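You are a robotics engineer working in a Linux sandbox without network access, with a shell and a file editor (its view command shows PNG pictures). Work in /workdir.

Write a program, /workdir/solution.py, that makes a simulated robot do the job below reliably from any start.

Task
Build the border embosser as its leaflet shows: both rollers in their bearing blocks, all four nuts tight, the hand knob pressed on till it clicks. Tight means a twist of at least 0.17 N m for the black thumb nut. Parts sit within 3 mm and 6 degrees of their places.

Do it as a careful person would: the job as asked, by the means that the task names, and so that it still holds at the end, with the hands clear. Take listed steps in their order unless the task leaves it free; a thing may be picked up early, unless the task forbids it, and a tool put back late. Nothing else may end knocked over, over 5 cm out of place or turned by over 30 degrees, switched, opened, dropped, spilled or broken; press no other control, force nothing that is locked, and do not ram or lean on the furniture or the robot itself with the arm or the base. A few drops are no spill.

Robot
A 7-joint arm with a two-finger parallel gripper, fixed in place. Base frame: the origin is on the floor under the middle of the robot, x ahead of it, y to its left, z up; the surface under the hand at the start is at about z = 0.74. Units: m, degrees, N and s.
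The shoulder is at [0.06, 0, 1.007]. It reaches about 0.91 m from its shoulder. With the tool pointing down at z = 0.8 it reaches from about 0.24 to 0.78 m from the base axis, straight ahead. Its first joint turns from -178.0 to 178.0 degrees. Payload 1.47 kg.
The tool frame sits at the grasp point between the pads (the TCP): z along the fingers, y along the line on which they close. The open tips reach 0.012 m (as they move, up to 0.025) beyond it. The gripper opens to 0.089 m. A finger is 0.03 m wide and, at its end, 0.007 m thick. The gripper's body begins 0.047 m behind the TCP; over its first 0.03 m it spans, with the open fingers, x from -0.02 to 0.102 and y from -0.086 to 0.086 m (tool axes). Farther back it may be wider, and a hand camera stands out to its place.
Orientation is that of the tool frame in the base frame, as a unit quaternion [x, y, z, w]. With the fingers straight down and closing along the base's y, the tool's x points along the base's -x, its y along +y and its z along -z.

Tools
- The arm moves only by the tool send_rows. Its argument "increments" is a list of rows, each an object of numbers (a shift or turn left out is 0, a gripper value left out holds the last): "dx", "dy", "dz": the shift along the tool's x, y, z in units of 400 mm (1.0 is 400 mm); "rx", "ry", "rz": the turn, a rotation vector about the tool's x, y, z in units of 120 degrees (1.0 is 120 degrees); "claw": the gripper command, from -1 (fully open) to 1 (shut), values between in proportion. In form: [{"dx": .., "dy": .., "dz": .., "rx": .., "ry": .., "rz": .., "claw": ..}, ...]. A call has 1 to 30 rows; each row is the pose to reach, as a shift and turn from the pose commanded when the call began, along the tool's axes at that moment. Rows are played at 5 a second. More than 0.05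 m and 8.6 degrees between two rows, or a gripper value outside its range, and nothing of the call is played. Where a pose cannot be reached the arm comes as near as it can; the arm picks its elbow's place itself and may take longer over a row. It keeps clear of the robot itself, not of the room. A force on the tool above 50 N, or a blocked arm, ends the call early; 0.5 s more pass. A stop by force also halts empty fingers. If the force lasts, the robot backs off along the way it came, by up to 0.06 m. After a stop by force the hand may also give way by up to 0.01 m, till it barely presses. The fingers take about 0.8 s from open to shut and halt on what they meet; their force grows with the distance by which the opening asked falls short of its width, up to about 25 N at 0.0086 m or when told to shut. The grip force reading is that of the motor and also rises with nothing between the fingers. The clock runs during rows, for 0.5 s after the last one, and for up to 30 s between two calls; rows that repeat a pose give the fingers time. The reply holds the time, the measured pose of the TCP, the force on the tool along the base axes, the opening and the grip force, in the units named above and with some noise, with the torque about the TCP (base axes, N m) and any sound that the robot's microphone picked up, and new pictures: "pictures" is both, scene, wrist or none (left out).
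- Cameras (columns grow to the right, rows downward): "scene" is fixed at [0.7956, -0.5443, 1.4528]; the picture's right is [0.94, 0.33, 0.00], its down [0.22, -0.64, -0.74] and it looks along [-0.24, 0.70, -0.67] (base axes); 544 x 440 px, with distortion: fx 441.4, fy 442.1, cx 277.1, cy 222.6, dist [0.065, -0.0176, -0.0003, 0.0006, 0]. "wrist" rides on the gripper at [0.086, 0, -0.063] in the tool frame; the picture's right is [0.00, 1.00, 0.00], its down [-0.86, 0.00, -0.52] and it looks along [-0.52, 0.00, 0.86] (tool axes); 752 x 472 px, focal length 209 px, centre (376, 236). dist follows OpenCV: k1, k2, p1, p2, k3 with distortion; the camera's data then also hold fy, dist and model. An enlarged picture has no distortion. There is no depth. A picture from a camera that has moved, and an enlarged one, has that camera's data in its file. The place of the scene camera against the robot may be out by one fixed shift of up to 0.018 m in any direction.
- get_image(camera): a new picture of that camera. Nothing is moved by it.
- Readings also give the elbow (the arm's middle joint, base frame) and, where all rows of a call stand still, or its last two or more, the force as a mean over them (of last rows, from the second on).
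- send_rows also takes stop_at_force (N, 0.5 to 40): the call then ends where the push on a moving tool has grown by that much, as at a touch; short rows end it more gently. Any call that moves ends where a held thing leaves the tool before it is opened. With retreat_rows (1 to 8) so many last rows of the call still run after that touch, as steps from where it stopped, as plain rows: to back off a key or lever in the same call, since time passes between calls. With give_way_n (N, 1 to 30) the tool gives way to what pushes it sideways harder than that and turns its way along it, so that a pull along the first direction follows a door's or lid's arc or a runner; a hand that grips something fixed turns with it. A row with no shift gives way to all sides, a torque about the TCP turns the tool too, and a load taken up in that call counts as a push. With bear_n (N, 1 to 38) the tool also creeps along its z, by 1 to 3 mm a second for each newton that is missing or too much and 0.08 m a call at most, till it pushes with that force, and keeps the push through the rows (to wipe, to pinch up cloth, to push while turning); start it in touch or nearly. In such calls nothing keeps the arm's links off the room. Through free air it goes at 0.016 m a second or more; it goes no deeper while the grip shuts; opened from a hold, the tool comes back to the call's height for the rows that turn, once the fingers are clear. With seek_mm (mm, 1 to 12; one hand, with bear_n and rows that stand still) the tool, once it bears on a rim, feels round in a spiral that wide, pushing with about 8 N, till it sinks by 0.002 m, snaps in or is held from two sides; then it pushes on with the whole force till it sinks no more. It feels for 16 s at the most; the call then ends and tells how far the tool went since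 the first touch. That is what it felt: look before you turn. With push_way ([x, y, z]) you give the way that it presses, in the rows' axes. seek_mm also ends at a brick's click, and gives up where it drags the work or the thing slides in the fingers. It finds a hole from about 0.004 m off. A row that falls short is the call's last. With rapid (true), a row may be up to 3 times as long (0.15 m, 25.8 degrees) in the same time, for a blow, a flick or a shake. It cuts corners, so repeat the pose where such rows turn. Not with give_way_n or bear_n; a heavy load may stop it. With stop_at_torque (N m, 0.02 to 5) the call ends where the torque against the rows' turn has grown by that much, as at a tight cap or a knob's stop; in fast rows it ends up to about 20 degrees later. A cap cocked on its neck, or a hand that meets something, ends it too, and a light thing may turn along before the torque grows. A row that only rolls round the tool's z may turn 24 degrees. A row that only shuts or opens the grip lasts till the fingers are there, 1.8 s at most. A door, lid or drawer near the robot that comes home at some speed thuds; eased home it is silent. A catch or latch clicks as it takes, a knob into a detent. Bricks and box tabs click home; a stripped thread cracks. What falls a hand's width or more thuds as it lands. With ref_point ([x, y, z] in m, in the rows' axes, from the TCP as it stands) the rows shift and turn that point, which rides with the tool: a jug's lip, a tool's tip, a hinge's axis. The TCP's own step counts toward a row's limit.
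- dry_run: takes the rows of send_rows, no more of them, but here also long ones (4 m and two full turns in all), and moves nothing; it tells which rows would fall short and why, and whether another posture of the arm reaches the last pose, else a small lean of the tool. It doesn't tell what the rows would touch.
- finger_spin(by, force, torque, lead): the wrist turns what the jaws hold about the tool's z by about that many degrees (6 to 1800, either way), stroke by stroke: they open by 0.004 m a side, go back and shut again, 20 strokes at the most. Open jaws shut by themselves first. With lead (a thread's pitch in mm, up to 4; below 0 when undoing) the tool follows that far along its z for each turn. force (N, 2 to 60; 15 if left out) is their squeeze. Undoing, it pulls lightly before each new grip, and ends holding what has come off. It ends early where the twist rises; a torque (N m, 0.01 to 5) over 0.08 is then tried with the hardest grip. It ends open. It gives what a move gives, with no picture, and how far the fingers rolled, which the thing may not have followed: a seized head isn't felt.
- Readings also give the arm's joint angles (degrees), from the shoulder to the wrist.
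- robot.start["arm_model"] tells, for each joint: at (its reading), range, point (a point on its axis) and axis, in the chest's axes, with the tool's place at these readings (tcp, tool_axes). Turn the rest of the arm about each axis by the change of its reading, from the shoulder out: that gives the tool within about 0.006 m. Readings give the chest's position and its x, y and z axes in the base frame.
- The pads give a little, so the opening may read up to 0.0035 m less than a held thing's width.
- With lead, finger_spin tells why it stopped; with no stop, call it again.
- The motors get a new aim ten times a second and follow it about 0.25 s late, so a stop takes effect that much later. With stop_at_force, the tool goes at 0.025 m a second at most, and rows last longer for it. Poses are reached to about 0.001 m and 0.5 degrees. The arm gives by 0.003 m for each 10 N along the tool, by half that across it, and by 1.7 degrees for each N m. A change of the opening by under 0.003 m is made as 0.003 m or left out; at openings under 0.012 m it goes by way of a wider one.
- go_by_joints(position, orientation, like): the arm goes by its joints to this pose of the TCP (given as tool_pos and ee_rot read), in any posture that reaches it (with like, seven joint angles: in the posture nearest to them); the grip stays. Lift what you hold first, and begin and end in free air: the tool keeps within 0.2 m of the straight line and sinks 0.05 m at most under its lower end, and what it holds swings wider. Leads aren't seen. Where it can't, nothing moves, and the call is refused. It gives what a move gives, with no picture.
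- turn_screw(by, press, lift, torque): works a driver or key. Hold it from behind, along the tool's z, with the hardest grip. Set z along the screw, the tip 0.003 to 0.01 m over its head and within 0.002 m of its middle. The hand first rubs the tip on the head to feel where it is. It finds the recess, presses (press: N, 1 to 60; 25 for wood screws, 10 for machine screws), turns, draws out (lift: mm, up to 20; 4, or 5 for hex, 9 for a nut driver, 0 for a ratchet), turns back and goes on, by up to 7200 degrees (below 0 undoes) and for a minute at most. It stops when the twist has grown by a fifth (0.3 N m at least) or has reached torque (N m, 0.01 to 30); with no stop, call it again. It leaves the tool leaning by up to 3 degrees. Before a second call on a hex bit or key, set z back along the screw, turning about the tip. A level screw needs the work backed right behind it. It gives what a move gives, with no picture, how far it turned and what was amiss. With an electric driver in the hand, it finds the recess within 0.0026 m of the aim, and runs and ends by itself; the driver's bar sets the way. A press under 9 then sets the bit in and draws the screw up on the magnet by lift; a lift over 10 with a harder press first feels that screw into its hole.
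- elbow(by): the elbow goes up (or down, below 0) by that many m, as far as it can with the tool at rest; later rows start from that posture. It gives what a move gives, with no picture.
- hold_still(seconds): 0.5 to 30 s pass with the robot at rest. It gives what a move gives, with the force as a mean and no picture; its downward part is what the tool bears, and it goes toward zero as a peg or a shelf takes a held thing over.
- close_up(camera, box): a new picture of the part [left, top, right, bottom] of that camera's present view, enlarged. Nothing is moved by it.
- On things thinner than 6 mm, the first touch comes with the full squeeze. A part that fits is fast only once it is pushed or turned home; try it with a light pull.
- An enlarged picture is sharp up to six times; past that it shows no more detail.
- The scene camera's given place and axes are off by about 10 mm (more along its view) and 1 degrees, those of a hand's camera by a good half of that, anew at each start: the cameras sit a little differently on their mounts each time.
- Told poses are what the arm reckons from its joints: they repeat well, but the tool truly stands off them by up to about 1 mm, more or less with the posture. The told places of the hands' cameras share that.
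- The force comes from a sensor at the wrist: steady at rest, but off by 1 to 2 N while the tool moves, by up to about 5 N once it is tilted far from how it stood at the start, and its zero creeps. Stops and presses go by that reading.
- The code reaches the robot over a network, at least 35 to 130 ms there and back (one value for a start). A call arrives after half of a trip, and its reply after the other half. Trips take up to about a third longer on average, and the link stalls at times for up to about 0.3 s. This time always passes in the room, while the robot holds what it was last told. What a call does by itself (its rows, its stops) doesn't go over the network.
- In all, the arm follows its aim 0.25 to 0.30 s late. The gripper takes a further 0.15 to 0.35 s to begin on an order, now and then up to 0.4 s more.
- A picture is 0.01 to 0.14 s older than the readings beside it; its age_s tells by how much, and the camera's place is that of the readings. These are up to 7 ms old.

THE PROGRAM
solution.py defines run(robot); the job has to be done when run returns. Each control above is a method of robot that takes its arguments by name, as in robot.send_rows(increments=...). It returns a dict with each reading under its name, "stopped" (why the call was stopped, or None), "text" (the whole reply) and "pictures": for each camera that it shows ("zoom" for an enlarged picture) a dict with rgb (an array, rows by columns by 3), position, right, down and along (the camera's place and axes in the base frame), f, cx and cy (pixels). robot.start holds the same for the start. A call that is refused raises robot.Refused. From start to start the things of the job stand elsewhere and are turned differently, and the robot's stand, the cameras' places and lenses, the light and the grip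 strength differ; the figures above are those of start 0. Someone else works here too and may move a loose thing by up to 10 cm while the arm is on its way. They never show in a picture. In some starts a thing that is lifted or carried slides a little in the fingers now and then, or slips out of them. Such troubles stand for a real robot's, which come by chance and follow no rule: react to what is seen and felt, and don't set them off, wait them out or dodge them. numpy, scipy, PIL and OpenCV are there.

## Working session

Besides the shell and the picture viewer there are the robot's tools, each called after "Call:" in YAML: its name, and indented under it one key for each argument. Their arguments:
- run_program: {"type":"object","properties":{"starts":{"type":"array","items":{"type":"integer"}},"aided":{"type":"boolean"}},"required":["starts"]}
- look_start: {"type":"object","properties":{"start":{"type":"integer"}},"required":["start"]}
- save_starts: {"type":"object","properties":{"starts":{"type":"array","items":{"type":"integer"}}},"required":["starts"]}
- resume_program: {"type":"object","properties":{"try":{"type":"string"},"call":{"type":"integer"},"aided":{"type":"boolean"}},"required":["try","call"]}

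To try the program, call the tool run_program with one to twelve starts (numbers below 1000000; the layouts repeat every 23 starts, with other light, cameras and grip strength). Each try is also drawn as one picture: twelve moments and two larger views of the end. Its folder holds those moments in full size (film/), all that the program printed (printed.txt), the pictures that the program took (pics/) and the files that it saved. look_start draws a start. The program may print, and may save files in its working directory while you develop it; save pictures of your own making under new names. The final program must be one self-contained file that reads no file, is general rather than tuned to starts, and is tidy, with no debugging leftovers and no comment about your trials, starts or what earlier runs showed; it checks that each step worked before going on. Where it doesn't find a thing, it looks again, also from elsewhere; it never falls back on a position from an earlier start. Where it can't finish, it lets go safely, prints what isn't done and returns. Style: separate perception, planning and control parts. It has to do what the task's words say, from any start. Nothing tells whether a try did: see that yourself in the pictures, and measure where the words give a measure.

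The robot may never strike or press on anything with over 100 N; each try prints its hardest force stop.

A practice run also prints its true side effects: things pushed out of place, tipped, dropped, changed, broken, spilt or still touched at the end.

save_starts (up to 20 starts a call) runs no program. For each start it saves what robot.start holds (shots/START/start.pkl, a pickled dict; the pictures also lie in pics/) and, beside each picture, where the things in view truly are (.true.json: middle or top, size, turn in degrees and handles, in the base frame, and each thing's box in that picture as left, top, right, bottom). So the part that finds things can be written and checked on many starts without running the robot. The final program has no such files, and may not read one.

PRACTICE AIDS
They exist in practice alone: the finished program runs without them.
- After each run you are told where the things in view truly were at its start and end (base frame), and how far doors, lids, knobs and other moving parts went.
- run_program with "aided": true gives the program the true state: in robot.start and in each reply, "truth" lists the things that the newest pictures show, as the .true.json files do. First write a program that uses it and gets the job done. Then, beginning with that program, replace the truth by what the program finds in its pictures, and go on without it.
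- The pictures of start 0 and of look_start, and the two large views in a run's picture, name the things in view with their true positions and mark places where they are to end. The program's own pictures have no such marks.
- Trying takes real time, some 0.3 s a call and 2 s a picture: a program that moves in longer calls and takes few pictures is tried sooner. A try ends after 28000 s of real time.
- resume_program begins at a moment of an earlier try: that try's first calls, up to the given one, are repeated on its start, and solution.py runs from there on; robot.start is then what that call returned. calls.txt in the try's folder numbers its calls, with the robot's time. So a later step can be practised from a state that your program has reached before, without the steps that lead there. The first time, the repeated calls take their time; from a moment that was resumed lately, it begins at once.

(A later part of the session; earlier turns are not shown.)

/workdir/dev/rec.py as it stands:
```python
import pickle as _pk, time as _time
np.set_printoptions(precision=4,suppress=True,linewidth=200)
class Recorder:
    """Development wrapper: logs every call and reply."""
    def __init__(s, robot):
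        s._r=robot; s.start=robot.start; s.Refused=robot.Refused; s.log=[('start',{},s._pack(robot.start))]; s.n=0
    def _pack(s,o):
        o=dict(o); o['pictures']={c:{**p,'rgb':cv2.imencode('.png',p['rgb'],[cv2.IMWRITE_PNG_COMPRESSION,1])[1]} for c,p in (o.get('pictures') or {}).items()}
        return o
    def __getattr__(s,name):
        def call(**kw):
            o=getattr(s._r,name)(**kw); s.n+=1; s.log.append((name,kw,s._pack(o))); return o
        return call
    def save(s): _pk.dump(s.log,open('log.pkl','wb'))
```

```bash
cd /workdir; cat src/74_scout.py src/76_fitter.py
```

```text
# ======================================================================================
# Control, part 3: going to look
# ======================================================================================
class Scout:
    KINDS = list(dict.fromkeys(step.kind for step in STEPS))

    def __init__(self, pilot):
        self.pilot, self.arm, self.eyes, self.kinematics = pilot, pilot.arm, pilot.eyes, pilot.kinematics

    @property
    def bench(self):
        return self.pilot.bench

    def survey(self):
        """Finds the base, the leaflet and all loose parts, and learns how the camera sits on the hand."""
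        self.pilot.bench = Bench(self.find_base())
        leaflet_views = self.look_at_leaflet()
        self.place_leaflet(leaflet_views)
        tiles = [view for x in (-0.36, -0.12, 0.12, 0.36) for view in self.look_along_mat(x)]
        self.calibrate(tiles)
        for view in leaflet_views + tiles:
            self.eyes.mounting.correct(view)
        self.place_leaflet(leaflet_views)
        bench = self.bench
        bench.take_stock([part for kind in self.KINDS for part in self.spot(tiles, kind, range(kind.usual_rests))])
        bench.mat = find_mat(tiles, bench.base[:3, 3], bench.mat_level, bench.bodies())
        if bench.mat is not None:
            bench.fixed = find_rests(tiles, bench.mat, bench.mat_level + REST_HEIGHT * MM, bench.bodies())
        for kind in self.KINDS:
            self.search(kind, bench.base[:3, 3])

    def find_base(self):
        level, start = TABLE_ABOUT + MAT_THICKNESS * MM, self.arm.pose
        high = shift(0, 0, max(0.0, level + 0.36 - start[2, 3])) @ start
        for swivel in (0, 30, 60, -30, -60):
            self.arm.glide(turn(Z, swivel) @ high, 0.04)
            view = self.eyes.wide()
            guesses = propose(view, BASE, [0], level, within_reach, 3, 4 * MM)
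            if guesses:
                base = best_fit([view], BASE, [T for _, T in guesses], (), 8 * MM, (15 * MM, (1, 1, 5)))
                if base.belief > LIKELY:
                    return shift(*base.pose[:2, 3], level + PLATE_THICKNESS * MM) @ turn(Z, heading(base.pose[:3, 0]))
        raise GiveUp('the base of the embosser is nowhere to be seen')

    def look_at_leaflet(self):
        """Two wide pictures, side by side, of what stands behind the base."""
        around = shift(self.bench.base[:3, 3]) @ turn(Z, self.kinematics.bearing(self.bench.base))
        first, second = (viewpoint(self.eyes.mounting.told, carry(around, (-0.06, s * 0.06, 0.46)),
                                   heading(-around[:3, 0]), 45) for s in SIDES)
        self.arm.go_by_joints(first, self.kinematics.solve(first))
        views = [self.eyes.wide()]
        self.pilot.travel(second)
        return views + [self.eyes.wide()]

    def place_leaflet(self, views):
        self.bench.board = find_board(triangulate_features(*views), self.bench.table_level)

    def look_along_mat(self, x):
        base = self.bench.base
        if not self.pilot.go_to_see(carry(base, (x, -0.15, 0.36)), heading(-base[:3, 1])):
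            return []
        return [self.eyes.close(carry(base, [(x, -0.29, 0), (x, 0.25, 0)]), 0)]

    def calibrate(self, tiles):
        """Looks at the base from four sides and feels how high it is."""
        bench, mounting = self.bench, self.eyes.mounting
        views = [view for view in tiles if view.inside(view.project(carry(bench.base, BASE.shape.corners))).all()]
        for roll, slant in ((105, 12), (35, 31), (-35, 12), (-105, 31)):
            facing = self.kinematics.bearing(bench.base) + 180 + roll
            eye = carry(bench.base, (0, -0.01, 0.04)) + carry(turn(Z, facing) @ turn(Y, 4 - slant), 0.25 * Z)
            self.pilot.travel(viewpoint(mounting.told, eye, facing, 31 - slant))
            views.append(self.eyes.close(carry(bench.base, BASE.shape.corners), 14))
        sightings = [(view, fit) for view in views if (fit := self.base_in(view, 0.06, 8)).support > LIKELY]
        if len(sightings) < 4:
            raise Setback('the base did not show from enough sides')
        bench.base = mounting.calibrate(*zip(*sightings), bench.base[2, 3])
        bench.base = mounting.calibrate(*zip(*sightings), self.feel_post() - POST_TOP * MM)

    def base_in(self, view, within, swivel, others=()):
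        """The base's fit in the view, at most that far from where it was and turned by at most swivel degrees."""
        built = self.bench.built
        T = scan(view, built, self.bench.base, within, swivel)
        for reach in (5 * MM, 1.5 * MM):
            fit = fit_shape([view], built, T, reach, others, (15 * MM, (1.5, 1.5, 5)))
            T = fit.pose
        return fit

    def feel_post(self):
        """The height of a post's top, from a light touch with the shut fingers."""
        top = carry(self.bench.base, np.array([-POST_X, -POST_Y, POST_TOP]) * MM)
        touch = tool_pose(top, self.kinematics.bearing(shift(top)) + 180) @ shift(0, 3.5 * MM, -fingertip_reach(0))
        self.pilot.travel(shift_mm(0, 0, 20) @ touch, 0)
        if self.arm.probe(shift_mm(0, 0, -20) @ touch, 2, 2 * MM):
            raise Setback('the fingers missed the post')
        self.arm.glide(shift_mm(0, 0, 2) @ self.arm.pose)
        self.arm.probe(shift_mm(0, 0, -8) @ self.arm.pose, 1.5, 0.7 * MM)
        return self.arm.pose[2, 3] - fingertip_reach(0)

    def spot(self, views, kind, rests, on_base=False):
        """The parts of the kind that may show in the views, on the mat and table or else on the base's plate."""
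        bench = self.bench

        def allowed(places):
            return within_reach(places) & bench.before_board(places) & (bench.over_base(places) == on_base)

        level = bench.base[2, 3] if on_base else bench.mat_level - MM
        return find_parts(views, kind, bench.wanted(kind), rests, level, allowed, [p.body for p in bench.assembly])

    def search(self, kind, near):
        """Looks for missing parts of the kind, however they lie: first around near, then farther and farther off."""
        bench = self.bench
        first = np.r_[near[:2], bench.mat_level]
        places = carry(bench.base, lattice((-0.48, -0.2, 0), (0.48, 0.16, 0), 0.24))
        places[:, 2] = bench.mat_level
        for place in [first, *sorted(places, key=lambda place: np.linalg.norm(place - first))]:
            if not bench.lacks(kind):
                return
            views = [self.eyes.close(place + lattice((-0.15, -0.15, 0), (0.15, 0.15, 0), 1), 0) for s in SIDES
                     if self.pilot.go_to_see(place + carry(turn(Z, heading(place)), (-0.03, s * 0.08, 0.27)))]
            rests = range(len(kind.rests))
            bench.take_stock(self.spot(views, kind, rests) + self.spot(views, kind, rests, on_base=True))

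    def look_again(self, part):
        """The part as a close picture from here shows it, or None if it is not there any more."""
        view = self.eyes.close(carry(part.pose, part.kind.shape.corners), 22)
        others = self.bench.bodies(without=part)
        seen = best_fit([view], part.kind, [part.pose], others, slack=(3 * MM, 6))
        if seen.belief < CERTAIN:
            seen = max(seen, examine([view], part.kind, part.pose, view.eye, others), key=lambda p: p.belief)
        seen = likeliest_turn([view], seen, others)
        seen.pose = part.kind.nearest(part.kind.levelled(seen.pose), part.pose)
        return seen if seen.belief > LIKELY else None

    def look_at_base(self, close_view, in_front):
        """Brings the base's pose up to date, with a wide look if it has been moved. Returns its picture."""
        bench = self.bench
        view = self.eyes.close(carry(bench.base, BASE.shape.corners))
        level = shift(bench.base[:3, 3]) @ turn(Z, heading(bench.base[:3, 0]))
        fit = fit_shape([view, close_view], bench.built, level, 3 * MM, in_front, ((4 * MM, 4 * MM, MM), (0.3, 0.3, 3)))
        if fit.support < LIKELY + 0.05:
            view = self.eyes.close(carry(bench.base, lattice((-0.2, -0.2, 0), (0.2, 0.16, 0), 1)))
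            fit = max(fit, self.base_in(view, 0.12, 40, in_front), key=lambda fit: fit.support)
        if fit.support < LIKELY - 0.05:
            raise Setback('the base is not where it was')
        bench.base = fit.pose
        return view

    def look_into_hand(self):
        """Brings the poses of the held part and of the base up to date, from the same pictures."""
        load, tool = self.pilot.load, self.arm.pose
        view = self.eyes.close(carry(load.pose, load.kind.shape.corners), 20)
        seen = best_fit([view], load.kind, [load.pose], (), 3 * MM, (2.5 * MM, 3))
        if seen.belief < CERTAIN:
            slides = [shift(tool[:3, :3] @ (x * MM, 0, z * MM)) @ turn(tool[:3, 1], angle, load.middle) @ load.pose
                      for x, z, angle in itertools.product((-5, 0, 5), (0, 5), (-10, 0, 10))]
            seen = max(seen, best_fit([view], load.kind, slides, (), 4 * MM, (5 * MM, 8)), key=lambda p: p.belief)
        if seen.belief > DOUBTFUL + 0.1:
            self.pilot.held.pose = inv(tool) @ load.kind.nearest(seen.pose, load.pose)
        self.look_at_base(view, [self.pilot.load.body])

    def go_over_seat(self, step):
        """Takes the camera to where it has the step's seat in plain view."""
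        place = self.bench.seat_place(step)
        aside = self.bench.base[:3, :3] @ (0.06 * np.sign(step.seat[0, 3]), -0.05, 0)
        if not self.pilot.go_to_see(np.r_[place[:2], self.bench.base[2, 3] + 0.27] + aside):
            raise Setback('the camera cannot get over the base')

    def look_at_seat(self, step):
        """The step's part as it sits on its seat or on the way there, or None if it does not show there."""
        corners = carry(step.seat, step.kind.shape.corners)
        view = self.eyes.close(carry(self.bench.base, np.vstack([corners, corners - 15 * MM * step.way])), 20)
        views = [view, self.look_at_base(view, [(step.kind.shape, self.bench.base @ step.seat)])]
        base, others = self.bench.base, self.bench.bodies()
        slack = (np.where(step.way != 0, 3 * MM, 0.8 * MM), 2)
        seen = best_fit(views, step.kind, [base @ step.seat], others, 2.5 * MM, slack)
        if seen.belief < CERTAIN:
            starts = [base @ shift(-back * step.way) @ step.seat for back in np.arange(4 * MM, step.entry + MM, 4 * MM)]
            seen = max(seen, best_fit(views, step.kind, starts, others, 2.5 * MM, slack), key=lambda p: p.belief)
        return seen if seen.belief > LIKELY - 0.1 else None
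# ======================================================================================
# Control, part 4: picking, placing, screwing and pressing
# ======================================================================================
class Fitter:
    TOUCH, PUSH = 4.0, 8.0
    NUT_TORQUE = 0.24

    def __init__(self, pilot, scout):
        self.pilot, self.scout, self.arm, self.kinematics = pilot, scout, pilot.arm, pilot.kinematics
        self.failed_picks = []  # the tool poses tried since a part was last taken

    @property
    def bench(self):
        return self.pilot.bench

    @property
    def clicked(self):
        """Whether the part that was taken last has clicked."""
        return 'snap' in self.arm.heard

    def plan(self, part, goal):
        return plan_transfer(self.kinematics, self.bench.obstacles(part), part, goal, self.failed_picks)

    def take(self, part, goal, transfer):
        """Picks the part up for the goal. Returns the transfer that was used in the end."""
        self.failed_picks.append(transfer.pick)
        transfer = self.hover_over(part, goal, transfer)
        grasp, stand_off = transfer.grasp, transfer.pick @ shift(-STAND_OFF * Z)
        self.arm.glide(stand_off, opening=transfer.opening)
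        if not self.arm.probe(transfer.pick, self.TOUCH, 6 * MM):
            self.arm.glide(self.arm.pose @ shift(-MM * Z))
            if gap(self.arm.pose, transfer.pick)[0] > 4 * MM:
                self.note_hindrance()
                self.arm.glide(stand_off)
                raise Setback(f'the fingers met something beside the {part.kind.name}')
        self.arm.set_fingers(0)
        if not -4 * MM < self.arm.opening - grasp.width < 2.5 * MM:
            self.bench.strike_off(part)
            self.arm.set_fingers(transfer.opening)
            self.arm.glide(stand_off)
            raise Setback(f'the fingers did not close on the {part.kind.name}', part.middle)
        self.bench.loose.remove(part)
        self.pilot.held, self.arm.heard, self.failed_picks = Held(grasp, inv(grasp.tool)), '', []
        lift = 15 * MM * Z if part.way_out is None else self.bench.base[:3, :3] @ part.way_out
        self.arm.probe(shift(lift) @ self.arm.pose, 15, 5 * MM)
        self.pilot.check_grip()
        return transfer

    def note_hindrance(self):
        """Marks the places just beyond the fingertips as taken."""
        corner = np.array([15 * MM, self.arm.opening / 2 + 3.5 * MM, 0])
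        tips = lattice(-corner, corner, 1) + (fingertip_reach(self.arm.opening) + 2 * MM) * Z
        self.bench.fixed = np.vstack([self.bench.fixed, carry(self.arm.pose, tips)])

    def hover_over(self, part, goal, transfer):
        """Brings the open hand close to the part, till a look from there agrees with the plan."""
        for _ in range(3):
            self.pilot.travel(transfer.pick @ shift(-STAND_OFF * Z), transfer.opening)
            seen = self.scout.look_again(part)
            if seen is None:
                self.bench.strike_off(part)
                raise Setback(f'the {part.kind.name} is not where it was', part.middle)
            distance, angle = part.kind.apart(seen.pose, part.pose)
            transfer.start, part.pose = seen.pose @ inv(part.pose) @ transfer.start, seen.pose
            transfer.opening = room_to_pick(self.bench.obstacles(part), transfer.grasp, transfer.pick)[0]
            if distance < 5 * MM and angle < 10 and transfer.opening and self.kinematics.reaches(transfer.pick):
                return transfer
            transfer = self.plan(part, goal)
            if transfer is None:
                break
        raise Setback(f'no good hold on the {part.kind.name}')

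    def nudge(self, part):
        """Pushes a hemmed-in part into the open, if there is a way."""
        least_inside = min(self.bench.within_mat(part.middle), 0.03)
        push = plan_nudge(self.kinematics, self.bench.obstacles(part), part,
                          lambda place: self.bench.within_mat(place) >= least_inside)
        if push:
            start, end = push
            self.pilot.travel(shift(STAND_OFF * Z) @ start, 0)
            if self.arm.probe(start, self.TOUCH):
                self.arm.probe(end, self.PUSH)
                self.arm.glide(shift(3 * MM * unit((start - end)[:3, 3])) @ self.arm.pose)
            self.arm.glide(shift(STAND_OFF * Z) @ self.arm.pose)

    def insert(self, step, seat):
        """Brings the held part onto its guides and along them, as far as the hand can follow."""
        def tool_at(short):
            return self.bench.base @ shift(-short * step.way) @ seat @ inv(self.pilot.held.pose)

        def short():
            self.pilot.check_grip()
            return step.short_of_seat(inv(self.bench.base) @ self.pilot.load.pose)

        def lookout():
            return self.bench.base @ shift(step.lead_in) @ seat @ inv(self.pilot.held.pose)

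        def slide(to):
            return (self.arm.probe(tool_at(max(to, min(short(), step.entry) - 4 * MM)), self.TOUCH, 1.5 * MM)
                    and self.arm.probe(tool_at(to), self.TOUCH + 1, 8 * MM))

        for _ in range(4):
            if not self.kinematics.reaches(lookout()):
                raise Setback(f'the {step.kind.name} has shifted too far in the fingers')
            self.pilot.travel(lookout())
            self.scout.look_into_hand()
            if gap(self.arm.pose, lookout())[0] > 8 * MM:
                continue
            goal = Goal([], self.bench.base[:3, :3] @ step.way, step.fall + 3 * MM)
            end = goal.fall_from(self.bench.obstacles(), self.pilot.held.grasp, tool_at(0))[0]
            if end == np.inf or not self.kinematics.reaches(tool_at(end)):
                raise Setback(f'the {step.kind.name} sits badly in the fingers')
            end = max(end, (THREAD_TRAVEL + 1.5) * MM) if step.kind is NUT else end
            self.arm.glide(lookout())
            self.arm.probe(tool_at(step.entry + 3 * MM), self.TOUCH, 8 * MM)
            if short() < step.entry + 5 * MM:
                self.arm.settle(tool_at(step.entry + 3 * MM))
                if not slide(end - 0.7 * MM) and short() > end + 2.5 * MM:
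                    self.feel_for_hole(goal.way)
                if short() < end + 2.5 * MM:
                    return
            self.arm.probe(shift(-goal.way * max(step.entry + 4 * MM - short(), 0)) @ self.arm.pose, 15, 5 * MM)
            self.pilot.check_grip()
        raise Setback(f'the {step.kind.name} would not go in')

    def feel_for_hole(self, way):
        self.arm.play([self.arm.aim] * 5, bear_n=self.PUSH, seek_mm=3, push_way=(self.arm.aim[:3, :3].T @ way).tolist())

    def press_till_click(self, step):
        """Presses the knob home. That slides its roller against the far block, so both are then drawn back."""
        way = self.bench.base[:3, :3] @ step.way
        for force in (self.TOUCH, self.TOUCH, self.PUSH, self.PUSH, 1.5 * self.PUSH, 2 * self.PUSH):
            if not self.clicked:
                self.arm.probe(shift(1.5 * MM * way) @ self.arm.aim, force, MM)
                self.pilot.check_grip()
        if not self.clicked:
            self.arm.probe(shift(-way * (step.entry + 10 * MM)) @ self.arm.pose, self.PUSH, 4 * MM)
            raise Setback(f'the {step.kind.name} did not click')
        self.arm.settle(shift(-way * END_PLAY / 2 * MM) @ self.arm.pose, 0.7 * MM)

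    def let_go(self, way):
        """Opens the fingers a little and draws them back against the way in which they came."""
        self.arm.set_fingers(self.pilot.held.grasp.opening(RELEASE_GAP))
        self.pilot.held = None
        self.arm.glide(shift(-way * 20 * MM) @ self.arm.pose)

    def rise_over_posts(self):
        lowest = self.arm.pose[2, 3] + extents(hand_body(self.arm.opening), self.arm.pose[2, :3])[0]
        height = self.bench.base[2, 3] + (POST_TOP + 35) * MM
        self.arm.glide(shift(0, 0, max(0.0, height - lowest)) @ self.arm.pose, 0.02)

    def tighten(self, step, short):
        """Screws down the nut that sits that far short of its seat, till the twist is reached.

        The fingertips sweep over the bridge's beam, so they stay just above it and follow the nut only in part.
        """
        def tool_at(height):
            level = (BRIDGE_LEVEL + BRIDGE_HEIGHT + 1.4) * MM + height
            tips = carry(self.bench.base, np.r_[step.seat[:2, 3], level])
            facing = self.kinematics.bearing(shift(tips)) + 180
            return tool_pose(tips, facing, -self.bench.base[:3, 2]) @ shift(-fingertip_reach(width) * Z)

        width, follow = NUT.holds[0].width, 0.3
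        self.pilot.travel(tool_at(25 * MM), width + 10 * MM)
        for _ in range(int(THREAD_TRAVEL / THREAD_PITCH) + 5):
            self.arm.glide(tool_at(follow * short), 8 * MM, width + 10 * MM)
            advance = np.clip(short, 0.1 * MM, THREAD_PITCH * MM)
            self.arm.spin(360, self.NUT_TORQUE, follow * advance / MM)
            if 'rose to the torque' in str(self.arm.stopped):
                return
            if self.arm.stopped:
                self.arm.set_fingers(width + 10 * MM)
                break
            short = max(0.0, short - advance)
        raise Setback('the thumb nut did not get tight', self.bench.seat_place(step))

    def lay_down(self, end):
        """Sets the held part down at that pose, or as near as the hand gets. Returns it as a loose part."""
        tool = end @ inv(self.pilot.held.pose)
        fall = Goal([], -Z, 0.1).fall_from(self.bench.obstacles(), self.pilot.held.grasp, tool)[0]
        self.pilot.travel(shift(0, 0, min(fall, 0.1) + 12 * MM) @ tool)
        self.arm.probe(shift(0, 0, min(fall, 0.1) - MM) @ tool, self.TOUCH)
        self.pilot.check_grip()
        self.bench.loose.append(Part(self.pilot.held.kind, end, LIKELY))
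        self.let_go(-Z)
        return self.bench.loose[-1]

    def lower_and_let_go(self):
        """The last resort: sets the held part down on whatever is beneath it."""
        drop = self.pilot.held.kind.bottom(self.pilot.load.pose) - self.bench.table_level
        self.arm.probe(shift(0, 0, -drop) @ self.arm.pose, self.TOUCH, 5 * MM)
        self.let_go(-Z)
```

```bash
cd /workdir; cat src/90_job.py; cat dev/trace.py dev/brief.sh dev/logs.py dev/st.py dev/pics.py dev/mkresume.py dev/core.py
```

```text
# ======================================================================================
# The job
# ======================================================================================
class Job:
    TRIES = 10

    def __init__(self, robot):
        self.troubles = (Setback, robot.Refused, ValueError)
        self.pilot = Pilot(robot)
        self.scout = Scout(self.pilot)
        self.fitter = Fitter(self.pilot, self.scout)
        self.astray = None      # where to look for the part that the last setback was about
        self.offered = None     # the last step whose part has been brought to its seat

    @property
    def bench(self):
        return self.pilot.bench

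    def work(self):
        try:
            self.persist(self.scout.survey)
            for step in STEPS:
                if step not in self.bench.done:
                    self.persist(self.carry_out, step)
                if step is NUT_STEPS[-1]:
                    for nut in NUT_STEPS:
                        self.persist(self.fitter.tighten, nut, 0.0)
            print('The embosser is built: four nuts are tight and the knob has clicked.')
        except GiveUp as reason:
            left = [step.kind.name for step in STEPS if not self.bench or step not in self.bench.done]
            print(f'Not finished, because {reason}. Still to be mounted: {", ".join(left)}.')
        self.withdraw()

    def persist(self, action, *arguments):
        self.astray = None
        for _ in range(self.TRIES):
            try:
                return action(*arguments)
            except self.troubles as trouble:
                print(f'Setback: {trouble}.')
                self.astray, last = getattr(trouble, 'near', None), str(trouble)
        raise GiveUp(last)

    def withdraw(self):
        """Leaves the hand empty and well above the work."""
        if self.pilot.held:
            try:
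                self.persist(self.put_aside)
            except GiveUp:
                self.fitter.lower_and_let_go()
        self.pilot.rise()

    def carry_out(self, step):
        """One step of the leaflet, taken up wherever an earlier attempt at it has left off."""
        self.put_aside()
        short = None
        if self.offered is step:
            self.scout.go_over_seat(step)
            short = self.check_seat(step)
        if short is None:
            self.mount(step)
            short = self.check_seat(step)
        if short is None:
            raise Setback(f'the {step.kind.name} is not on its seat', self.bench.seat_place(step))
        if step.kind is NUT:
            self.fitter.tighten(step, short)
            short = self.check_seat(step)
            if short is None or short > SEAT_TOLERANCE:
                raise Setback('the thumb nut has not come down to the bridge', self.bench.seat_place(step))
        self.bench.done.append(step)

    def check_seat(self, step):
        """How far short of its seat the step's part sits, or None if it has to be mounted anew."""
        self.fitter.rise_over_posts()
        seen = self.scout.look_at_seat(step)
        if seen is None:
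            return None
        short = step.short_of_seat(inv(self.bench.base) @ seen.pose)
        if step.kind is KNOB:
            home = self.fitter.clicked and short < step.entry / 2
        else:
            home = short < SEAT_TOLERANCE + (THREAD_TRAVEL * MM if step.kind is NUT else 0)
        self.bench.loose = [part for part in self.bench.loose if not part.overlaps(seen)]
        if home:
            return max(short, 0.0)
        self.bench.loose.append(Part(step.kind, seen.pose, CERTAIN, -(step.entry - short + 4 * MM) * step.way))
        return None

    def mount(self, step):
        bench, fitter = self.bench, self.fitter
        self.scout.search(step.kind, bench.base[:3, 3] if self.astray is None else self.astray)
        parts = bench.loose_of(step.kind)
        if not parts:
            raise Setback(f'no {step.kind.name} is to be seen')
        parts = [part for part in parts if bench.in_the_way(part)] or parts
        base = bench.base
        goal = Goal([base @ step.seat @ E for E in step.kind.equivalents(15)], base[:3, :3] @ step.way, step.fall,
                    base[:3, :3] @ step.lead_in)
        plans = self.plans(parts, goal) or self.plans([self.shift_over(parts[0], goal)], goal)
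        if not plans:
            raise Setback(f'no single grasp takes the {step.kind.name} to its seat')
        transfer, part = min(plans, key=lambda plan: plan[0].cost)
        transfer = fitter.take(part, goal, transfer)
        self.offered = step
        fitter.insert(step, inv(base) @ transfer.end)
        if step.kind is KNOB:
            fitter.press_till_click(step)
        fitter.let_go(goal.way)

    def plans(self, parts, goal):
        return [(transfer, part) for part in parts if (transfer := self.fitter.plan(part, goal))]

    def shift_over(self, part, goal):
        """Lays a part that no single grasp takes to the goal in a handier way, and returns it."""
        kinematics, obstacles = self.pilot.kinematics, self.bench.obstacles(part)
        if can_be_lifted(kinematics, obstacles, part):
            for stopover in stopovers(kinematics, obstacles, part.kind, self.bench.resting_places(part), goal):
                if transfer := self.fitter.plan(part, stopover):
                    return self.fitter.lay_down(self.fitter.take(part, stopover, transfer).end)
        self.fitter.nudge(part)
        self.bench.loose.remove(part)
        raise Setback(f'the {part.kind.name} could not be taken as it lay', part.middle)

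    def put_aside(self):
        """Lays down what the hand may hold, turning it as little as can be."""
        if not self.pilot.held:
            return
        load, grip = self.pilot.load, self.pilot.held.pose
        options = [T @ E for poses in self.bench.resting_places(load) for T in poses for E in load.kind.equivalents(30)]
        if not options:
            raise GiveUp('there is no free spot on the mat')
        self.fitter.lay_down(min(options, key=lambda T: self.pilot.kinematics.strain(T @ inv(grip))))


def run(robot):
    Job(robot).work()
import traceback as _tb, os as _os
_real_run=run
def _show(T): e=untwist(T); return '%s %s'%((e[:3]*1000).round(1),np.degrees(e[3:]).round(1))
def _install(r,out):
    def say(*a): out('%4d %6.0f'%(r.n,next(e[2]['time_s'] for e in r.log[::-1] if 'time_s' in e[2])),*a)
    def wrap_(cls,name,before=None,after=None):
        f=getattr(cls,name)
        def g(self,*a,**k):
            c=before(self,*a,**k) if before else None
            try: o=f(self,*a,**k)
            except Exception as e:
                if not getattr(e,'_said',0): say('!!',name,type(e).__name__,e); e._said=1
                raise
            if after: after(self,o,c,*a,**k)
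            return o
        setattr(cls,name,g)
    def rd(s,o,c,reply,aim=None):
        if s.stopped or reply.get('heard'): say('      stop:',str(s.stopped)[:110],'| heard',reply.get('heard'),'F',s.force,'w',s.opening)
    wrap_(Arm,'read',after=rd)
    wrap_(Arm,'spin',after=lambda s,o,c,*a:say('   spin',a,s.reply.get('fingers rolled'),s.reply.get('strokes'),s.joints,s.reply['moment']))
    wrap_(Pilot,'unwind',lambda s:say('   go_round (unwind)',s.arm.joints))
    wrap_(Pilot,'travel',lambda s,*a:r.n,lambda s,o,c,t,*a:sum(e[0]=='send_rows' for e in r.log[c+1:])>2 and say('   go_round: long travel',r.n-c,s.arm.joints))
    wrap_(Scout,'feel_post',after=lambda s,o,c:say('post top',o,s.arm.force,'mount',_show(s.eyes.mounting.error)))
    wrap_(Scout,'survey',after=lambda s,o,c:say('survey',_show(s.eyes.mounting.error),s.bench.base[:3,3],[(p.kind.name[:5],round(float(p.belief),2)) for p in s.bench.loose[-3:]],len(s.bench.loose)))
    wrap_(Bench,'take_stock',after=lambda s,o,c,f:len(f)<15 and say('   stock',[(p.kind.name[:5],round(float(p.belief),2),(carry(inv(s.base),p.middle)*1000).round().tolist(),round(angle_between(p.pose[:3,2],Z))) for p in f[:5]]))
    wrap_(Scout,'look_again',after=lambda s,o,c,p:say('   look_again',o and ('%.2f'%o.belief,_show(inv(p.pose)@o.pose))))
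    wrap_(Scout,'look_at_base',lambda s,*a:s.bench.base,lambda s,o,c,*a:say('      base',_show(inv(c)@s.bench.base),'%.2f'%_last['fit'].support,'z %.1f'%(s.bench.base[2,3]*1000)))
    wrap_(Scout,'look_into_hand',lambda s:s.pilot.held.pose,lambda s,o,c:say('   in hand',_show(s.pilot.held.pose@shift(s.pilot.held.kind.shape.centre)@inv(c@shift(s.pilot.held.kind.shape.centre))),((s.pilot.held.kind.middle(s.pilot.held.pose)-s.pilot.held.kind.middle(c))*1000).round(1),'%.2f'%_last['part'].belief))
    wrap_(Scout,'look_at_seat',after=lambda s,o,c,st:say('   seat',o and ('%.2f'%o.belief,_show(inv(s.bench.base@st.seat)@o.pose))))
    def tk(s,part,goal,t):
        a,b=t.start@t.grasp.tool,t.end@t.grasp.tool
        say('   take',(carry(inv(s.bench.base),part.middle)*1000).round(),'cost %.0f lean %.0f/%.0f roll %.0f/%.0f'%(t.cost,angle_between(a[:3,2],-Z),angle_between(b[:3,2],-Z),s.kinematics.roll(a),s.kinematics.roll(b)),(t.grasp.tool[:3,3]*1000).round())
    wrap_(Fitter,'take',tk,lambda s,o,c,*a:say('   held w %.1f'%(s.arm.opening*1000),s.arm.force))
    wrap_(Fitter,'insert',after=lambda s,o,c,st,seat:say('   inserted',_show(inv(s.bench.base@seat)@s.pilot.load.pose),s.arm.force,s.arm.joints))
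    wrap_(Fitter,'feel_for_hole',lambda s,w:say('   SEEK from',(carry(inv(s.bench.base),s.pilot.load.pose[:3,3])*1000).round(1)),lambda s,o,c,w:say('   SEEK to',(carry(inv(s.bench.base),s.pilot.load.pose[:3,3])*1000).round(1),s.arm.reply['text'][-260:].replace('\n',' ')))
    wrap_(Fitter,'nudge',lambda s,p:say('   !! nudge',p.kind.name))
    wrap_(Fitter,'press_till_click',lambda s,st:say('   knob before',(carry(inv(s.bench.base),s.pilot.load.pose[:3,3])*1000).round(1),s.clicked),lambda s,o,c,st:say('   knob after',(carry(inv(s.bench.base),s.pilot.load.pose[:3,3])*1000).round(1),s.arm.force))
    wrap_(Fitter,'lay_down',lambda s,e:say('   lay_down',(carry(inv(s.bench.base),e[:3,3])*1000).round()))
    def step(s,st):
        say('STEP',STEPS.index(st),st.kind.name)
        b=s.bench; m=s.pilot.eyes.mounting
        if not s.pilot.held: _states[r.n]=dict(base=b.base,mat=b.mat,fixed=b.fixed,board=b.board and (b.board[0].low,b.board[0].high,b.board[1]),loose=[(p.kind.name,p.pose,p.belief,p.way_out) for p in b.loose],done=[STEPS.index(d) for d in b.done],mount=(m.told,m.error,m.offset),white=s.pilot.eyes.white,astray=s.astray,offered=s.offered and STEPS.index(s.offered),start=r.log[0][2] if not _states else None,pose=s.pilot.arm.pose)
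    wrap_(Job,'carry_out',step)
    global fit_shape,best_fit,likeliest_turn
    def lt(v,p,o,f=likeliest_turn):
        q=f(v,p,o)
        if q is not p and p.belief>.5: say('   stock: turned',p.kind.name,'%.2f -> %.2f'%(p.belief,q.belief),len(v))
        return q
    likeliest_turn=lt
    def rem(f,key):
        def g(*a,**k): _last[key]=o=f(*a,**k); return o
        return g
    fit_shape,best_fit=rem(fit_shape,'fit'),rem(best_fit,'part')
_last={}; _states={}
def run(robot):
    r=Recorder(robot); f=open('trace.txt','w')
    _install(r,lambda *a:print(*a,file=f,flush=True))
    try: _real_run(r)
    except Exception: _tb.print_exc(file=f); print(_tb.format_exc()[-600:])
    finally: r.save(); _pk.dump(_states,open('states.pkl','wb')); f.close()
#!/bin/bash
# brief.sh RUN: only what is unusual in a trace
python3 - "$@" <<'P'
import sys,re
for run in sys.argv[1:]:
    print('==',run); L=open(f'/workdir/runs/{run}/trace.txt').read().split('\n'); step=''
    for l in L:
        if 'STEP' in l: step=l.split('STEP')[1].split()[0]; continue
        keep=False
        if re.search(r'!!|SEEK|go_round|lay_down|stock|thud|crack|Traceback|Error|survey|seat None|again None',l): keep=True
        m=re.search(r'cost (\d+)',l)
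        if m and int(m[1])>55: keep=True
        m=re.search(r"(look_again|seat) \('([\d.]+)', '\[(.*?)\] \[(.*?)\]",l)
        if m:
            p=[abs(float(x)) for x in m[3].split()]; a=[abs(float(x)) for x in m[4].split()]
            if float(m[2])<0.68 or max(a)>3 or (max(p)>3 if m[1]=='look_again' else max(p[:2])>1.2 or (p[2]>1.8 and int(step) not in range(14,18))): keep=True
        m=re.search(r'in hand \[.*?\] \[(.*?)\] \[(.*?)\] ([\d.]+)',l)
        if m and (float(m[3])<0.68 or max(abs(float(x)) for x in m[2].split())>1.8 or max(abs(float(x)) for x in m[1].split())>2.5): keep=True
        m=re.search(r' base \[(.*?)\] \[(.*?)\] ([\d.]+)',l)
        if m and (float(m[3])<0.6 or max(abs(float(x)) for x in m[1].split())>1.6): keep=True
        if 'stop:' in l and 'changed by as much' not in l and 'rose to the torque' not in l and 'snap' not in l: keep=True
        m=re.search(r'stop:.* F \[(.*?)\]',l)
        if m and max(abs(float(x)) for x in m[1].split())>6: keep=True
        if keep: print('s'+step,re.sub(r'np.float64\((\d+\.\d{0,4})\d*\)',r'\1',re.sub(r' +',' ',l))[:210])
P
import pickle, cv2, numpy as np
from core import *
def load(run):
    return pickle.load(open(f'/workdir/runs/{run}/log.pkl','rb'))
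def pic(log,i,cam=None):
    ps=log[i][2]['pictures']; p=ps[cam] if cam else next(iter(ps.values()))
    return {**p,'rgb':cv2.imdecode(p['rgb'],1)}
def reading(log,i):
    while 'tool_pos' not in log[i][2]: i-=1
    return log[i][2]
def tool_at(log,i):
    r=reading(log,i); return pose(Rotation.from_quat(r['ee_rot']).as_matrix(),r['tool_pos'])
def view(log,i,white=None):
    r=reading(log,i); T=tool_at(log,i)
    v=View(pic(log,i,'wrist' if i==0 else None),T,[(Shape(finger_solids(r['grip_width'])+PALM_SOLIDS[:1],spacing=50),T)])
    v.white=white if white is not None else white_point(View(pic(log,0,'wrist')))
    return v
def tagged(log,tag): return [view(log,i) for i,e in enumerate(log) if e[2].get('tag')==tag]
def show(T): e=untwist(T); return '%s mm %s deg'%((e[:3]*1000).round(2),np.degrees(e[3:]).round(2))
from logs import *
KINDS={k.name:k for k in Scout.KINDS}
def state(run,call=None):
    st=pickle.load(open(f'/workdir/runs/{run}/states.pkl','rb'))
    if call is None: return sorted(st)
    s=st[max(k for k in st if k<=call)]
    b=Bench(s['base']); b.mat,b.fixed=s['mat'],s['fixed']
    if s['board']: lo,hi,T=s['board']; b.board=(Shape([Box(*zip(lo/MM,hi/MM))],spacing=50),T)
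    b.loose=[Part(KINDS[e[0]],*e[1:]) for e in s['loose']]; b.done=[STEPS[i] for i in s['done']]
    return b,Mounting(*s['mount']),s['white']
"""pics.py RUN call call ... : montage of the pictures of those calls"""
import sys; sys.path.insert(0,'/workdir/dev')
from logs import *
from mont import mont
log=load(sys.argv[1]); ims=[]
for i in map(int,sys.argv[2:]):
    j=i
    while not log[j][2].get('pictures'): j-=1
    im=pic(log,j)['rgb'][:,:,::-1].copy(); cv2.putText(im,str(j),(5,30),0,1,(0,0,255),2); ims.append(im)
mont(ims,3 if len(ims)>4 else 2,'/workdir/view/a.png',0.66 if len(ims)>4 else 0.9)
"""mkresume.py RUN CALL [extra scripts]: builds solution.py that goes on from the state saved at that call"""
import sys, pickle, base64, zlib, subprocess
run,call=sys.argv[1],int(sys.argv[2])
st=pickle.load(open(f'/workdir/runs/{run}/states.pkl','rb'))
s=dict(st[call]); start=next(v['start'] for v in st.values() if v['start'])
s['start']={k:v for k,v in start.items() if k not in('pictures','text')}
s['start']['pictures']={'wrist':{k:v for k,v in start['pictures']['wrist'].items() if k!='rgb'}}
blob=base64.b64encode(zlib.compress(pickle.dumps(s))).decode()
open('/tmp/resume.py','w').write('''
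import base64 as _b64, zlib as _zl
_S=_pk.loads(_zl.decompress(_b64.b64decode(%r)))
_N0=%d
def _resume(r):
    s=_S; s['start']['pictures']['wrist']['rgb']=np.zeros((472,752,3),np.uint8)+128
    r.start=s['start']; r.log[0]=('start',{},r._pack(r.start)); r.n=_N0
    r.log+=[('pad',{},{})]*_N0
    job=Job(r); p=job.pilot
    p.eyes.mounting=Mounting(*s['mount']); p.eyes.white=s['white']
    p.arm.read(r.hold_still(seconds=0.5))
    b=p.bench=Bench(s['base']); b.mat,b.fixed=s['mat'],s['fixed']
    if s['board']: lo,hi,T=s['board']; b.board=(Shape([Box(*zip(lo/MM,hi/MM))],spacing=50),T)
    kinds={k.name:k for k in Scout.KINDS}
    b.loose=[Part(kinds[e[0]],*e[1:]) for e in s['loose']]; b.done=[STEPS[i] for i in s['done']]
    job.astray=s['astray']; job.offered=None if s.get('offered') is None else STEPS[s['offered']]
    return job
def _real_run(r):
    job=_resume(r)
    if '_script' in globals(): return _script(job)
    Scout.survey=lambda self:None
    job.work()
'''%(blob,call))
subprocess.run(['python3','/workdir/dev/build.py','/workdir/dev/trace.py','/tmp/resume.py']+sys.argv[3:])
import glob as _g, os as _o
for _f in sorted(_g.glob('/workdir/src/*.py')):
    exec(compile(open(_f).read(), _f, 'exec'), globals())
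np.set_printoptions(precision=4,suppress=True,linewidth=200)
def draw(view, bodies, img=None, scale=1, colour=(0,255,0)):
    img = view.rgb[:,:,::-1].copy() if img is None else img
    if scale!=1: img=cv2.resize(img,None,fx=scale,fy=scale,interpolation=cv2.INTER_CUBIC)
    for shape,T in bodies:
        p,_=shape.contour(carry(inv(T),view.eye)); w=carry(T,p)
        w=w[carry(inv(view.camera),w)[:,2]>0.01]
        for u in view.project(w):
            u=(u+0.5)*scale-0.5
            if np.abs(u).max()<5000: cv2.circle(img,(int(round(u[0]*16)),int(round(u[1]*16))),12,colour,-1,cv2.LINE_AA,4)
    return img
```

```bash
cd /workdir; ls runs/017_start19 runs/017_start19/pics | head -120; head -40 runs/017_start19/trace.txt | cut -c1-220; head -40 runs/017_start19/calls.txt | cut -c1-200; cat dev/build.py; grep -n "class Recorder" -A32 dev/*.py | head -60
```

```text
runs/017_start19:
calls.txt
film
film.png
pics
printed.txt
solution.py
trace.txt

runs/017_start19/pics:
000_scene.json
000_scene.png
000_wrist.json
000_wrist.png
002_wrist.json
002_wrist.png
005_wrist.json
005_wrist.png
007_wrist.json
007_wrist.png
010_zoom.json
010_zoom.png
013_zoom.json
013_zoom.png
016_zoom.json
016_zoom.png
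018_zoom.json
018_zoom.png
022_zoom.json
022_zoom.png
024_zoom.json
024_zoom.png
028_zoom.json
028_zoom.png
031_zoom.json
031_zoom.png
041_zoom.json
041_zoom.png
052_zoom.json
052_zoom.png
053_zoom.json
053_zoom.png
056_zoom.json
056_zoom.png
058_zoom.json
058_zoom.png
061_zoom.json
061_zoom.png
070_zoom.json
070_zoom.png
071_zoom.json
071_zoom.png
074_zoom.json
074_zoom.png
076_zoom.json
076_zoom.png
079_zoom.json
079_zoom.png
088_zoom.json
088_zoom.png
089_zoom.json
089_zoom.png
093_zoom.json
093_zoom.png
095_zoom.json
095_zoom.png
098_zoom.json
098_zoom.png
100_zoom.json
100_zoom.png
107_zoom.json
107_zoom.png
108_zoom.json
108_zoom.png
118_zoom.json
118_zoom.png
119_zoom.json
119_zoom.png
123_zoom.json
123_zoom.png
130_zoom.json
130_zoom.png
131_zoom.json
131_zoom.png
143_zoom.json
143_zoom.png
144_zoom.json
144_zoom.png
147_zoom.json
147_zoom.png
155_zoom.json
155_zoom.png
156_zoom.json
156_zoom.png
169_zoom.json
169_zoom.png
170_zoom.json
170_zoom.png
173_zoom.json
173_zoom.png
175_zoom.json
175_zoom.png
183_zoom.json
183_zoom.png
185_zoom.json
185_zoom.png
187_zoom.json
187_zoom.png
189_zoom.json
189_zoom.png
197_zoom.json
197_zoom.png
199_zoom.json
199_zoom.png
202_zoom.json
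202_zoom.png
209_zoom.json
209_zoom.png
211_zoom.json
211_zoom.png
  29     52       stop: stopped in row 12: the force on the tool changed by as much as was asked; the commanded pose now lies on the r | heard None F [0.1 0.2 0.9] w 0.0
  31     55       stop: stopped in row 6: the force on the tool changed by as much as was asked; the commanded pose now lies on the ro | heard None F [ 0.  -0.2  0.3] w 0.0
  31     55 post top 0.8641413601349979 [ 0.  -0.2  0.3] mount [ 0.3 -0.7 10.2] [0.6 0.1 0.2]
  31     55    stock: turned gold roller 0.54 -> 0.62 3
  31     55    stock: turned gold roller 0.54 -> 0.62 3
  31     55    stock: turned gold roller 0.54 -> 0.62 3
  31     55    stock: turned hand knob 0.63 -> 0.65 4
  31     55    stock: turned hand knob 0.63 -> 0.65 4
  31     55    stock: turned hand knob 0.63 -> 0.65 4
  31     55    stock: turned hand knob 0.63 -> 0.65 4
  31     55 survey [ 0.3 -0.6 10.1] [0.6 0.1 0.2] [0.444  0.3443 0.7601] [('thumb', 0.63), ('gold ', 0.63), ('rubbe', 0.6)] 19
  31     55 STEP 0 black bearing block
  31     55    take [-451. -177.    3.] cost 16 lean 0/0 roll -38/4 [ 0.  0. 37.]
  33     89    look_again ('0.92', '[ 2.1  0.5 -2.6] [-0.  -0.  -0.6]')
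  37     96    held w 16.0 [ 0.1  0.2 -0.2]
  38     98       stop: stopped in row 7: the held thing left the tool; the commanded pose is now the measured one | heard None F [-0.1  0.3  0. ] w 0.0
  39     99 !! travel Setback the black bearing block slipped out of the fingers
  39     99 STEP 0 black bearing block
  43    104       base [ 0.5 -2.   1.3] [ 0.1 -0.1  0.2] 0.56 z 761.4
  43    104    seat None
  47    111    stock: turned black bearing block 0.76 -> 0.81 2
  47    111    stock: turned black bearing block 0.76 -> 0.81 2
  47    111    stock: turned black bearing block 0.78 -> 0.80 2
  47    111    stock: turned black bearing block 0.77 -> 0.80 2
  47    111    stock [('black', 0.81, [-413.0, -156.0, 5.0], 6), ('black', 0.8, [-397.0, 11.0, 5.0], 12)]
  47    111    take [-413. -156.    5.] cost 18 lean 6/0 roll -33/4 [ 0.  0. 37.]
  49    118    look_again ('0.90', '[ 1.6  3.7 -0.9] [ 0.5  0.8 -0.2]')
  54    127 !! take Setback the fingers did not close on the black bearing block
  54    127 STEP 0 black bearing block
  58    131       base [-0.3 -0.3  1.9] [ 0.   0.1 -0. ] 0.59 z 763.3
  58    131    seat None
  62    139    stock: turned black bearing block 0.78 -> 0.84 2
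  62    139    stock: turned black bearing block 0.78 -> 0.84 2
  62    139    stock: turned black bearing block 0.72 -> 0.77 2
  62    139    stock: turned black bearing block 0.64 -> 0.65 2
  62    139    stock [('black', 0.84, [-417.0, -176.0, 3.0], 5), ('black', 0.77, [-396.0, 11.0, 2.0], 12), ('black', 0.65, [-338.0, -287.0, -4.0], 80)]
  62    139    take [-417. -176.    3.] cost 18 lean 5/0 roll -31/4 [ 0.  0. 37.]
  64    145    look_again ('0.80', '[ 0.8  4.  -0.7] [ 0.6  3.  -0.3]')
  69    154 !! take Setback the fingers did not close on the black bearing block
  69    154 STEP 0 black bearing block
1 1.3 s send_rows
2 1.4 s get_image
3 5.7 s go_by_joints
4 5.8 s get_image
5 7.7 s send_rows
6 7.7 s get_image
7 11.8 s send_rows
8 11.9 s close_up
9 13.0 s elbow
10 15.6 s send_rows
11 15.7 s close_up
12 18.4 s send_rows
13 18.5 s close_up
14 21.1 s send_rows
15 21.2 s close_up
16 22.7 s elbow
17 27.4 s send_rows
18 27.4 s close_up
19 31.1 s send_rows
20 31.2 s close_up
21 32.2 s elbow
22 35.8 s send_rows
23 35.9 s close_up
24 36.9 s elbow
25 40.5 s send_rows
26 40.6 s close_up
27 44.0 s elbow
28 48.8 s send_rows
29 51.8 s send_rows
30 52.8 s send_rows
31 54.6 s send_rows
32 88.8 s send_rows
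33 88.9 s close_up
34 90.1 s send_rows
35 92.6 s send_rows
36 94.2 s send_rows
37 95.8 s send_rows
38 98.0 s send_rows
39 99.3 s send_rows
40 102.5 s send_rows
"""build.py [script]: solution.py = src/*.py (+ recorder and a development script)"""
import sys, glob
parts=[open(f).read().rstrip('\n')+'\n' for f in sorted(glob.glob('/workdir/src/*.py'))]
if len(sys.argv)>1: parts+=[open('/workdir/dev/rec.py').read()]+[open(f).read() for f in sys.argv[1:]]
open('/workdir/solution.py','w').write('\n\n'.join(parts))
compile(open('/workdir/solution.py').read(),'solution.py','exec')
dev/rec.py:3:class Recorder:
dev/rec.py-4-    """Development wrapper: logs every call and reply."""
dev/rec.py-5-    def __init__(s, robot):
dev/rec.py-6-        s._r=robot; s.start=robot.start; s.Refused=robot.Refused; s.log=[('start',{},s._pack(robot.start))]; s.n=0
dev/rec.py-7-    def _pack(s,o):
dev/rec.py-8-        o=dict(o); o['pictures']={c:{**p,'rgb':cv2.imencode('.png',p['rgb'],[cv2.IMWRITE_PNG_COMPRESSION,1])[1]} for c,p in (o.get('pictures') or {}).items()}
dev/rec.py-9-        return o
dev/rec.py-10-    def __getattr__(s,name):
dev/rec.py-11-        def call(**kw):
dev/rec.py-12-            o=getattr(s._r,name)(**kw); s.n+=1; s.log.append((name,kw,s._pack(o))); return o
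dev/rec.py-13-        return call
dev/rec.py-14-    def save(s): _pk.dump(s.log,open('log.pkl','wb'))
```

```bash
cd /workdir; for s in 10 11 12 13 14 15 16 17 18 19 20 21; do grep -h -E "post top|survey" runs/017_start$s/trace.txt | cut -c1-200; done; cat runs/017_start19/pics/010*.json | head -50
```

```text
  31     53 post top 0.8640413601349979 [0.  0.4 0.3] mount [-3.5  2.9  1.3] [-0.3 -0.2 -0.2]
  31     53 survey [-3.5  2.9  1.3] [-0.3 -0.2 -0.2] [0.4441 0.3444 0.76  ] [('space', 0.75), ('space', 0.75), ('gold ', 0.73)] 19
  29     51 post top 0.8648413601349979 [ 0.1 -0.4  0. ] mount [-2.5  4.   3.1] [0.6 0.  0.6]
  29     51 survey [-2.5  4.3  2.3] [0.7 0.  0.6] [0.5139 0.4161 0.7608] [('space', 0.73), ('space', 0.71), ('space', 0.63)] 19
  29     51 post top 0.8639413601349979 [-0.3  0.   0.7] mount [-0.6  0.4 -6.1] [0.5 0.1 0.5]
  29     51 survey [-0.6  0.4 -6. ] [0.5 0.1 0.5] [0.5849 0.2742 0.7599] [('gold ', 0.73), ('space', 0.72), ('space', 0.7)] 19
  28     49 post top 0.8645413601349979 [-0.1  0.1  0.2] mount [ 0.8  0.9 -2.2] [-0.3 -0.1 -0.3]
  28     49 survey [ 0.8  1.1 -2.7] [-0.3 -0.1 -0.3] [0.5503 0.3103 0.7605] [('space', 0.7), ('space', 0.69), ('black', 0.53)] 19
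  31     52 post top 0.8642413601349979 [ 0.2 -0.2  0.4] mount [  0.9  -1.3 -13.3] [-0.5  0.1 -0.2]
  31     52 survey [  0.9  -1.2 -13.5] [-0.5  0.1 -0.2] [0.5505 0.3095 0.7602] [('space', 0.68), ('space', 0.68), ('space', 0.63)] 19
  29     52 post top 0.864441360134998 [0.  0.4 0.4] mount [ 1.8  0.4 -3.8] [-0.1  0.9 -0.7]
  29     52 survey [ 1.8  0.6 -4.2] [-0.1  0.9 -0.7] [0.4794 0.3105 0.7604] [('gold ', 0.63), ('rubbe', 0.58), ('space', 0.58)] 19
  30     53 post top 0.864441360134998 [ 0.  -0.2  0.4] mount [ 3.4  2.7 -6.4] [-0.5 -0.1  0.1]
  30     53 survey [ 3.4  2.9 -6.8] [-0.5 -0.1  0.1] [0.5157 0.2743 0.7604] [('space', 0.69), ('space', 0.69), ('space', 0.68)] 19
  28     51 post top 0.8639413601349979 [0.  0.2 0.5] mount [ 4.4 -2.5  0.1] [0.4 0.6 0.4]
  28     51 survey [ 4.4 -2.6  0.2] [0.4 0.6 0.4] [0.5497 0.3097 0.7599] [('space', 0.66), ('space', 0.61), ('thumb', 0.6)] 19
  29     51 post top 0.8643413601349978 [-0.6 -0.2  0.2] mount [ 3.4 -1.2  0.3] [-0.3  0.  -0.8]
  29     51 survey [ 3.4 -1.  -0. ] [-0.3  0.  -0.8] [0.5148 0.4157 0.7603] [('space', 0.71), ('gold ', 0.71), ('space', 0.7)] 19
  31     55 post top 0.8641413601349979 [ 0.  -0.2  0.3] mount [ 0.3 -0.7 10.2] [0.6 0.1 0.2]
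  31     55 survey [ 0.3 -0.6 10.1] [0.6 0.1 0.2] [0.444  0.3443 0.7601] [('thumb', 0.63), ('gold ', 0.63), ('rubbe', 0.6)] 19
  27     49 post top 0.8638413601349979 [0.2 0.5 0. ] mount [-1.4 -4.1 -4.9] [ 0.   0.2 -0.1]
  27     49 survey [-1.4 -4.2 -4.8] [ 0.   0.2 -0.1] [0.6211 0.3087 0.7598] [('thumb', 0.7), ('space', 0.7), ('space', 0.63)] 19
  31     60 post top 0.8641413601349979 [-0.1  0.1  0.6] mount [ 0.1  2.8 -5.5] [-0.1 -0.1  0.2]
  35     94 survey [ 0.1  2.8 -5.7] [-0.1 -0.1  0.2] [0.5145 0.3449 0.7601] [('space', 0.76), ('gold ', 0.75), ('space', 0.75)] 19
{"position": [0.0834, 0.4947, 1.1207], "right": [0.7025, -0.7117, -0.0028], "down": [-0.7076, -0.6987, 0.1055], "along": [-0.077, -0.0721, -0.9944], "f": 286.2, "cx": 376.7, "cy": 323.8, "age_s": 0.039}
```

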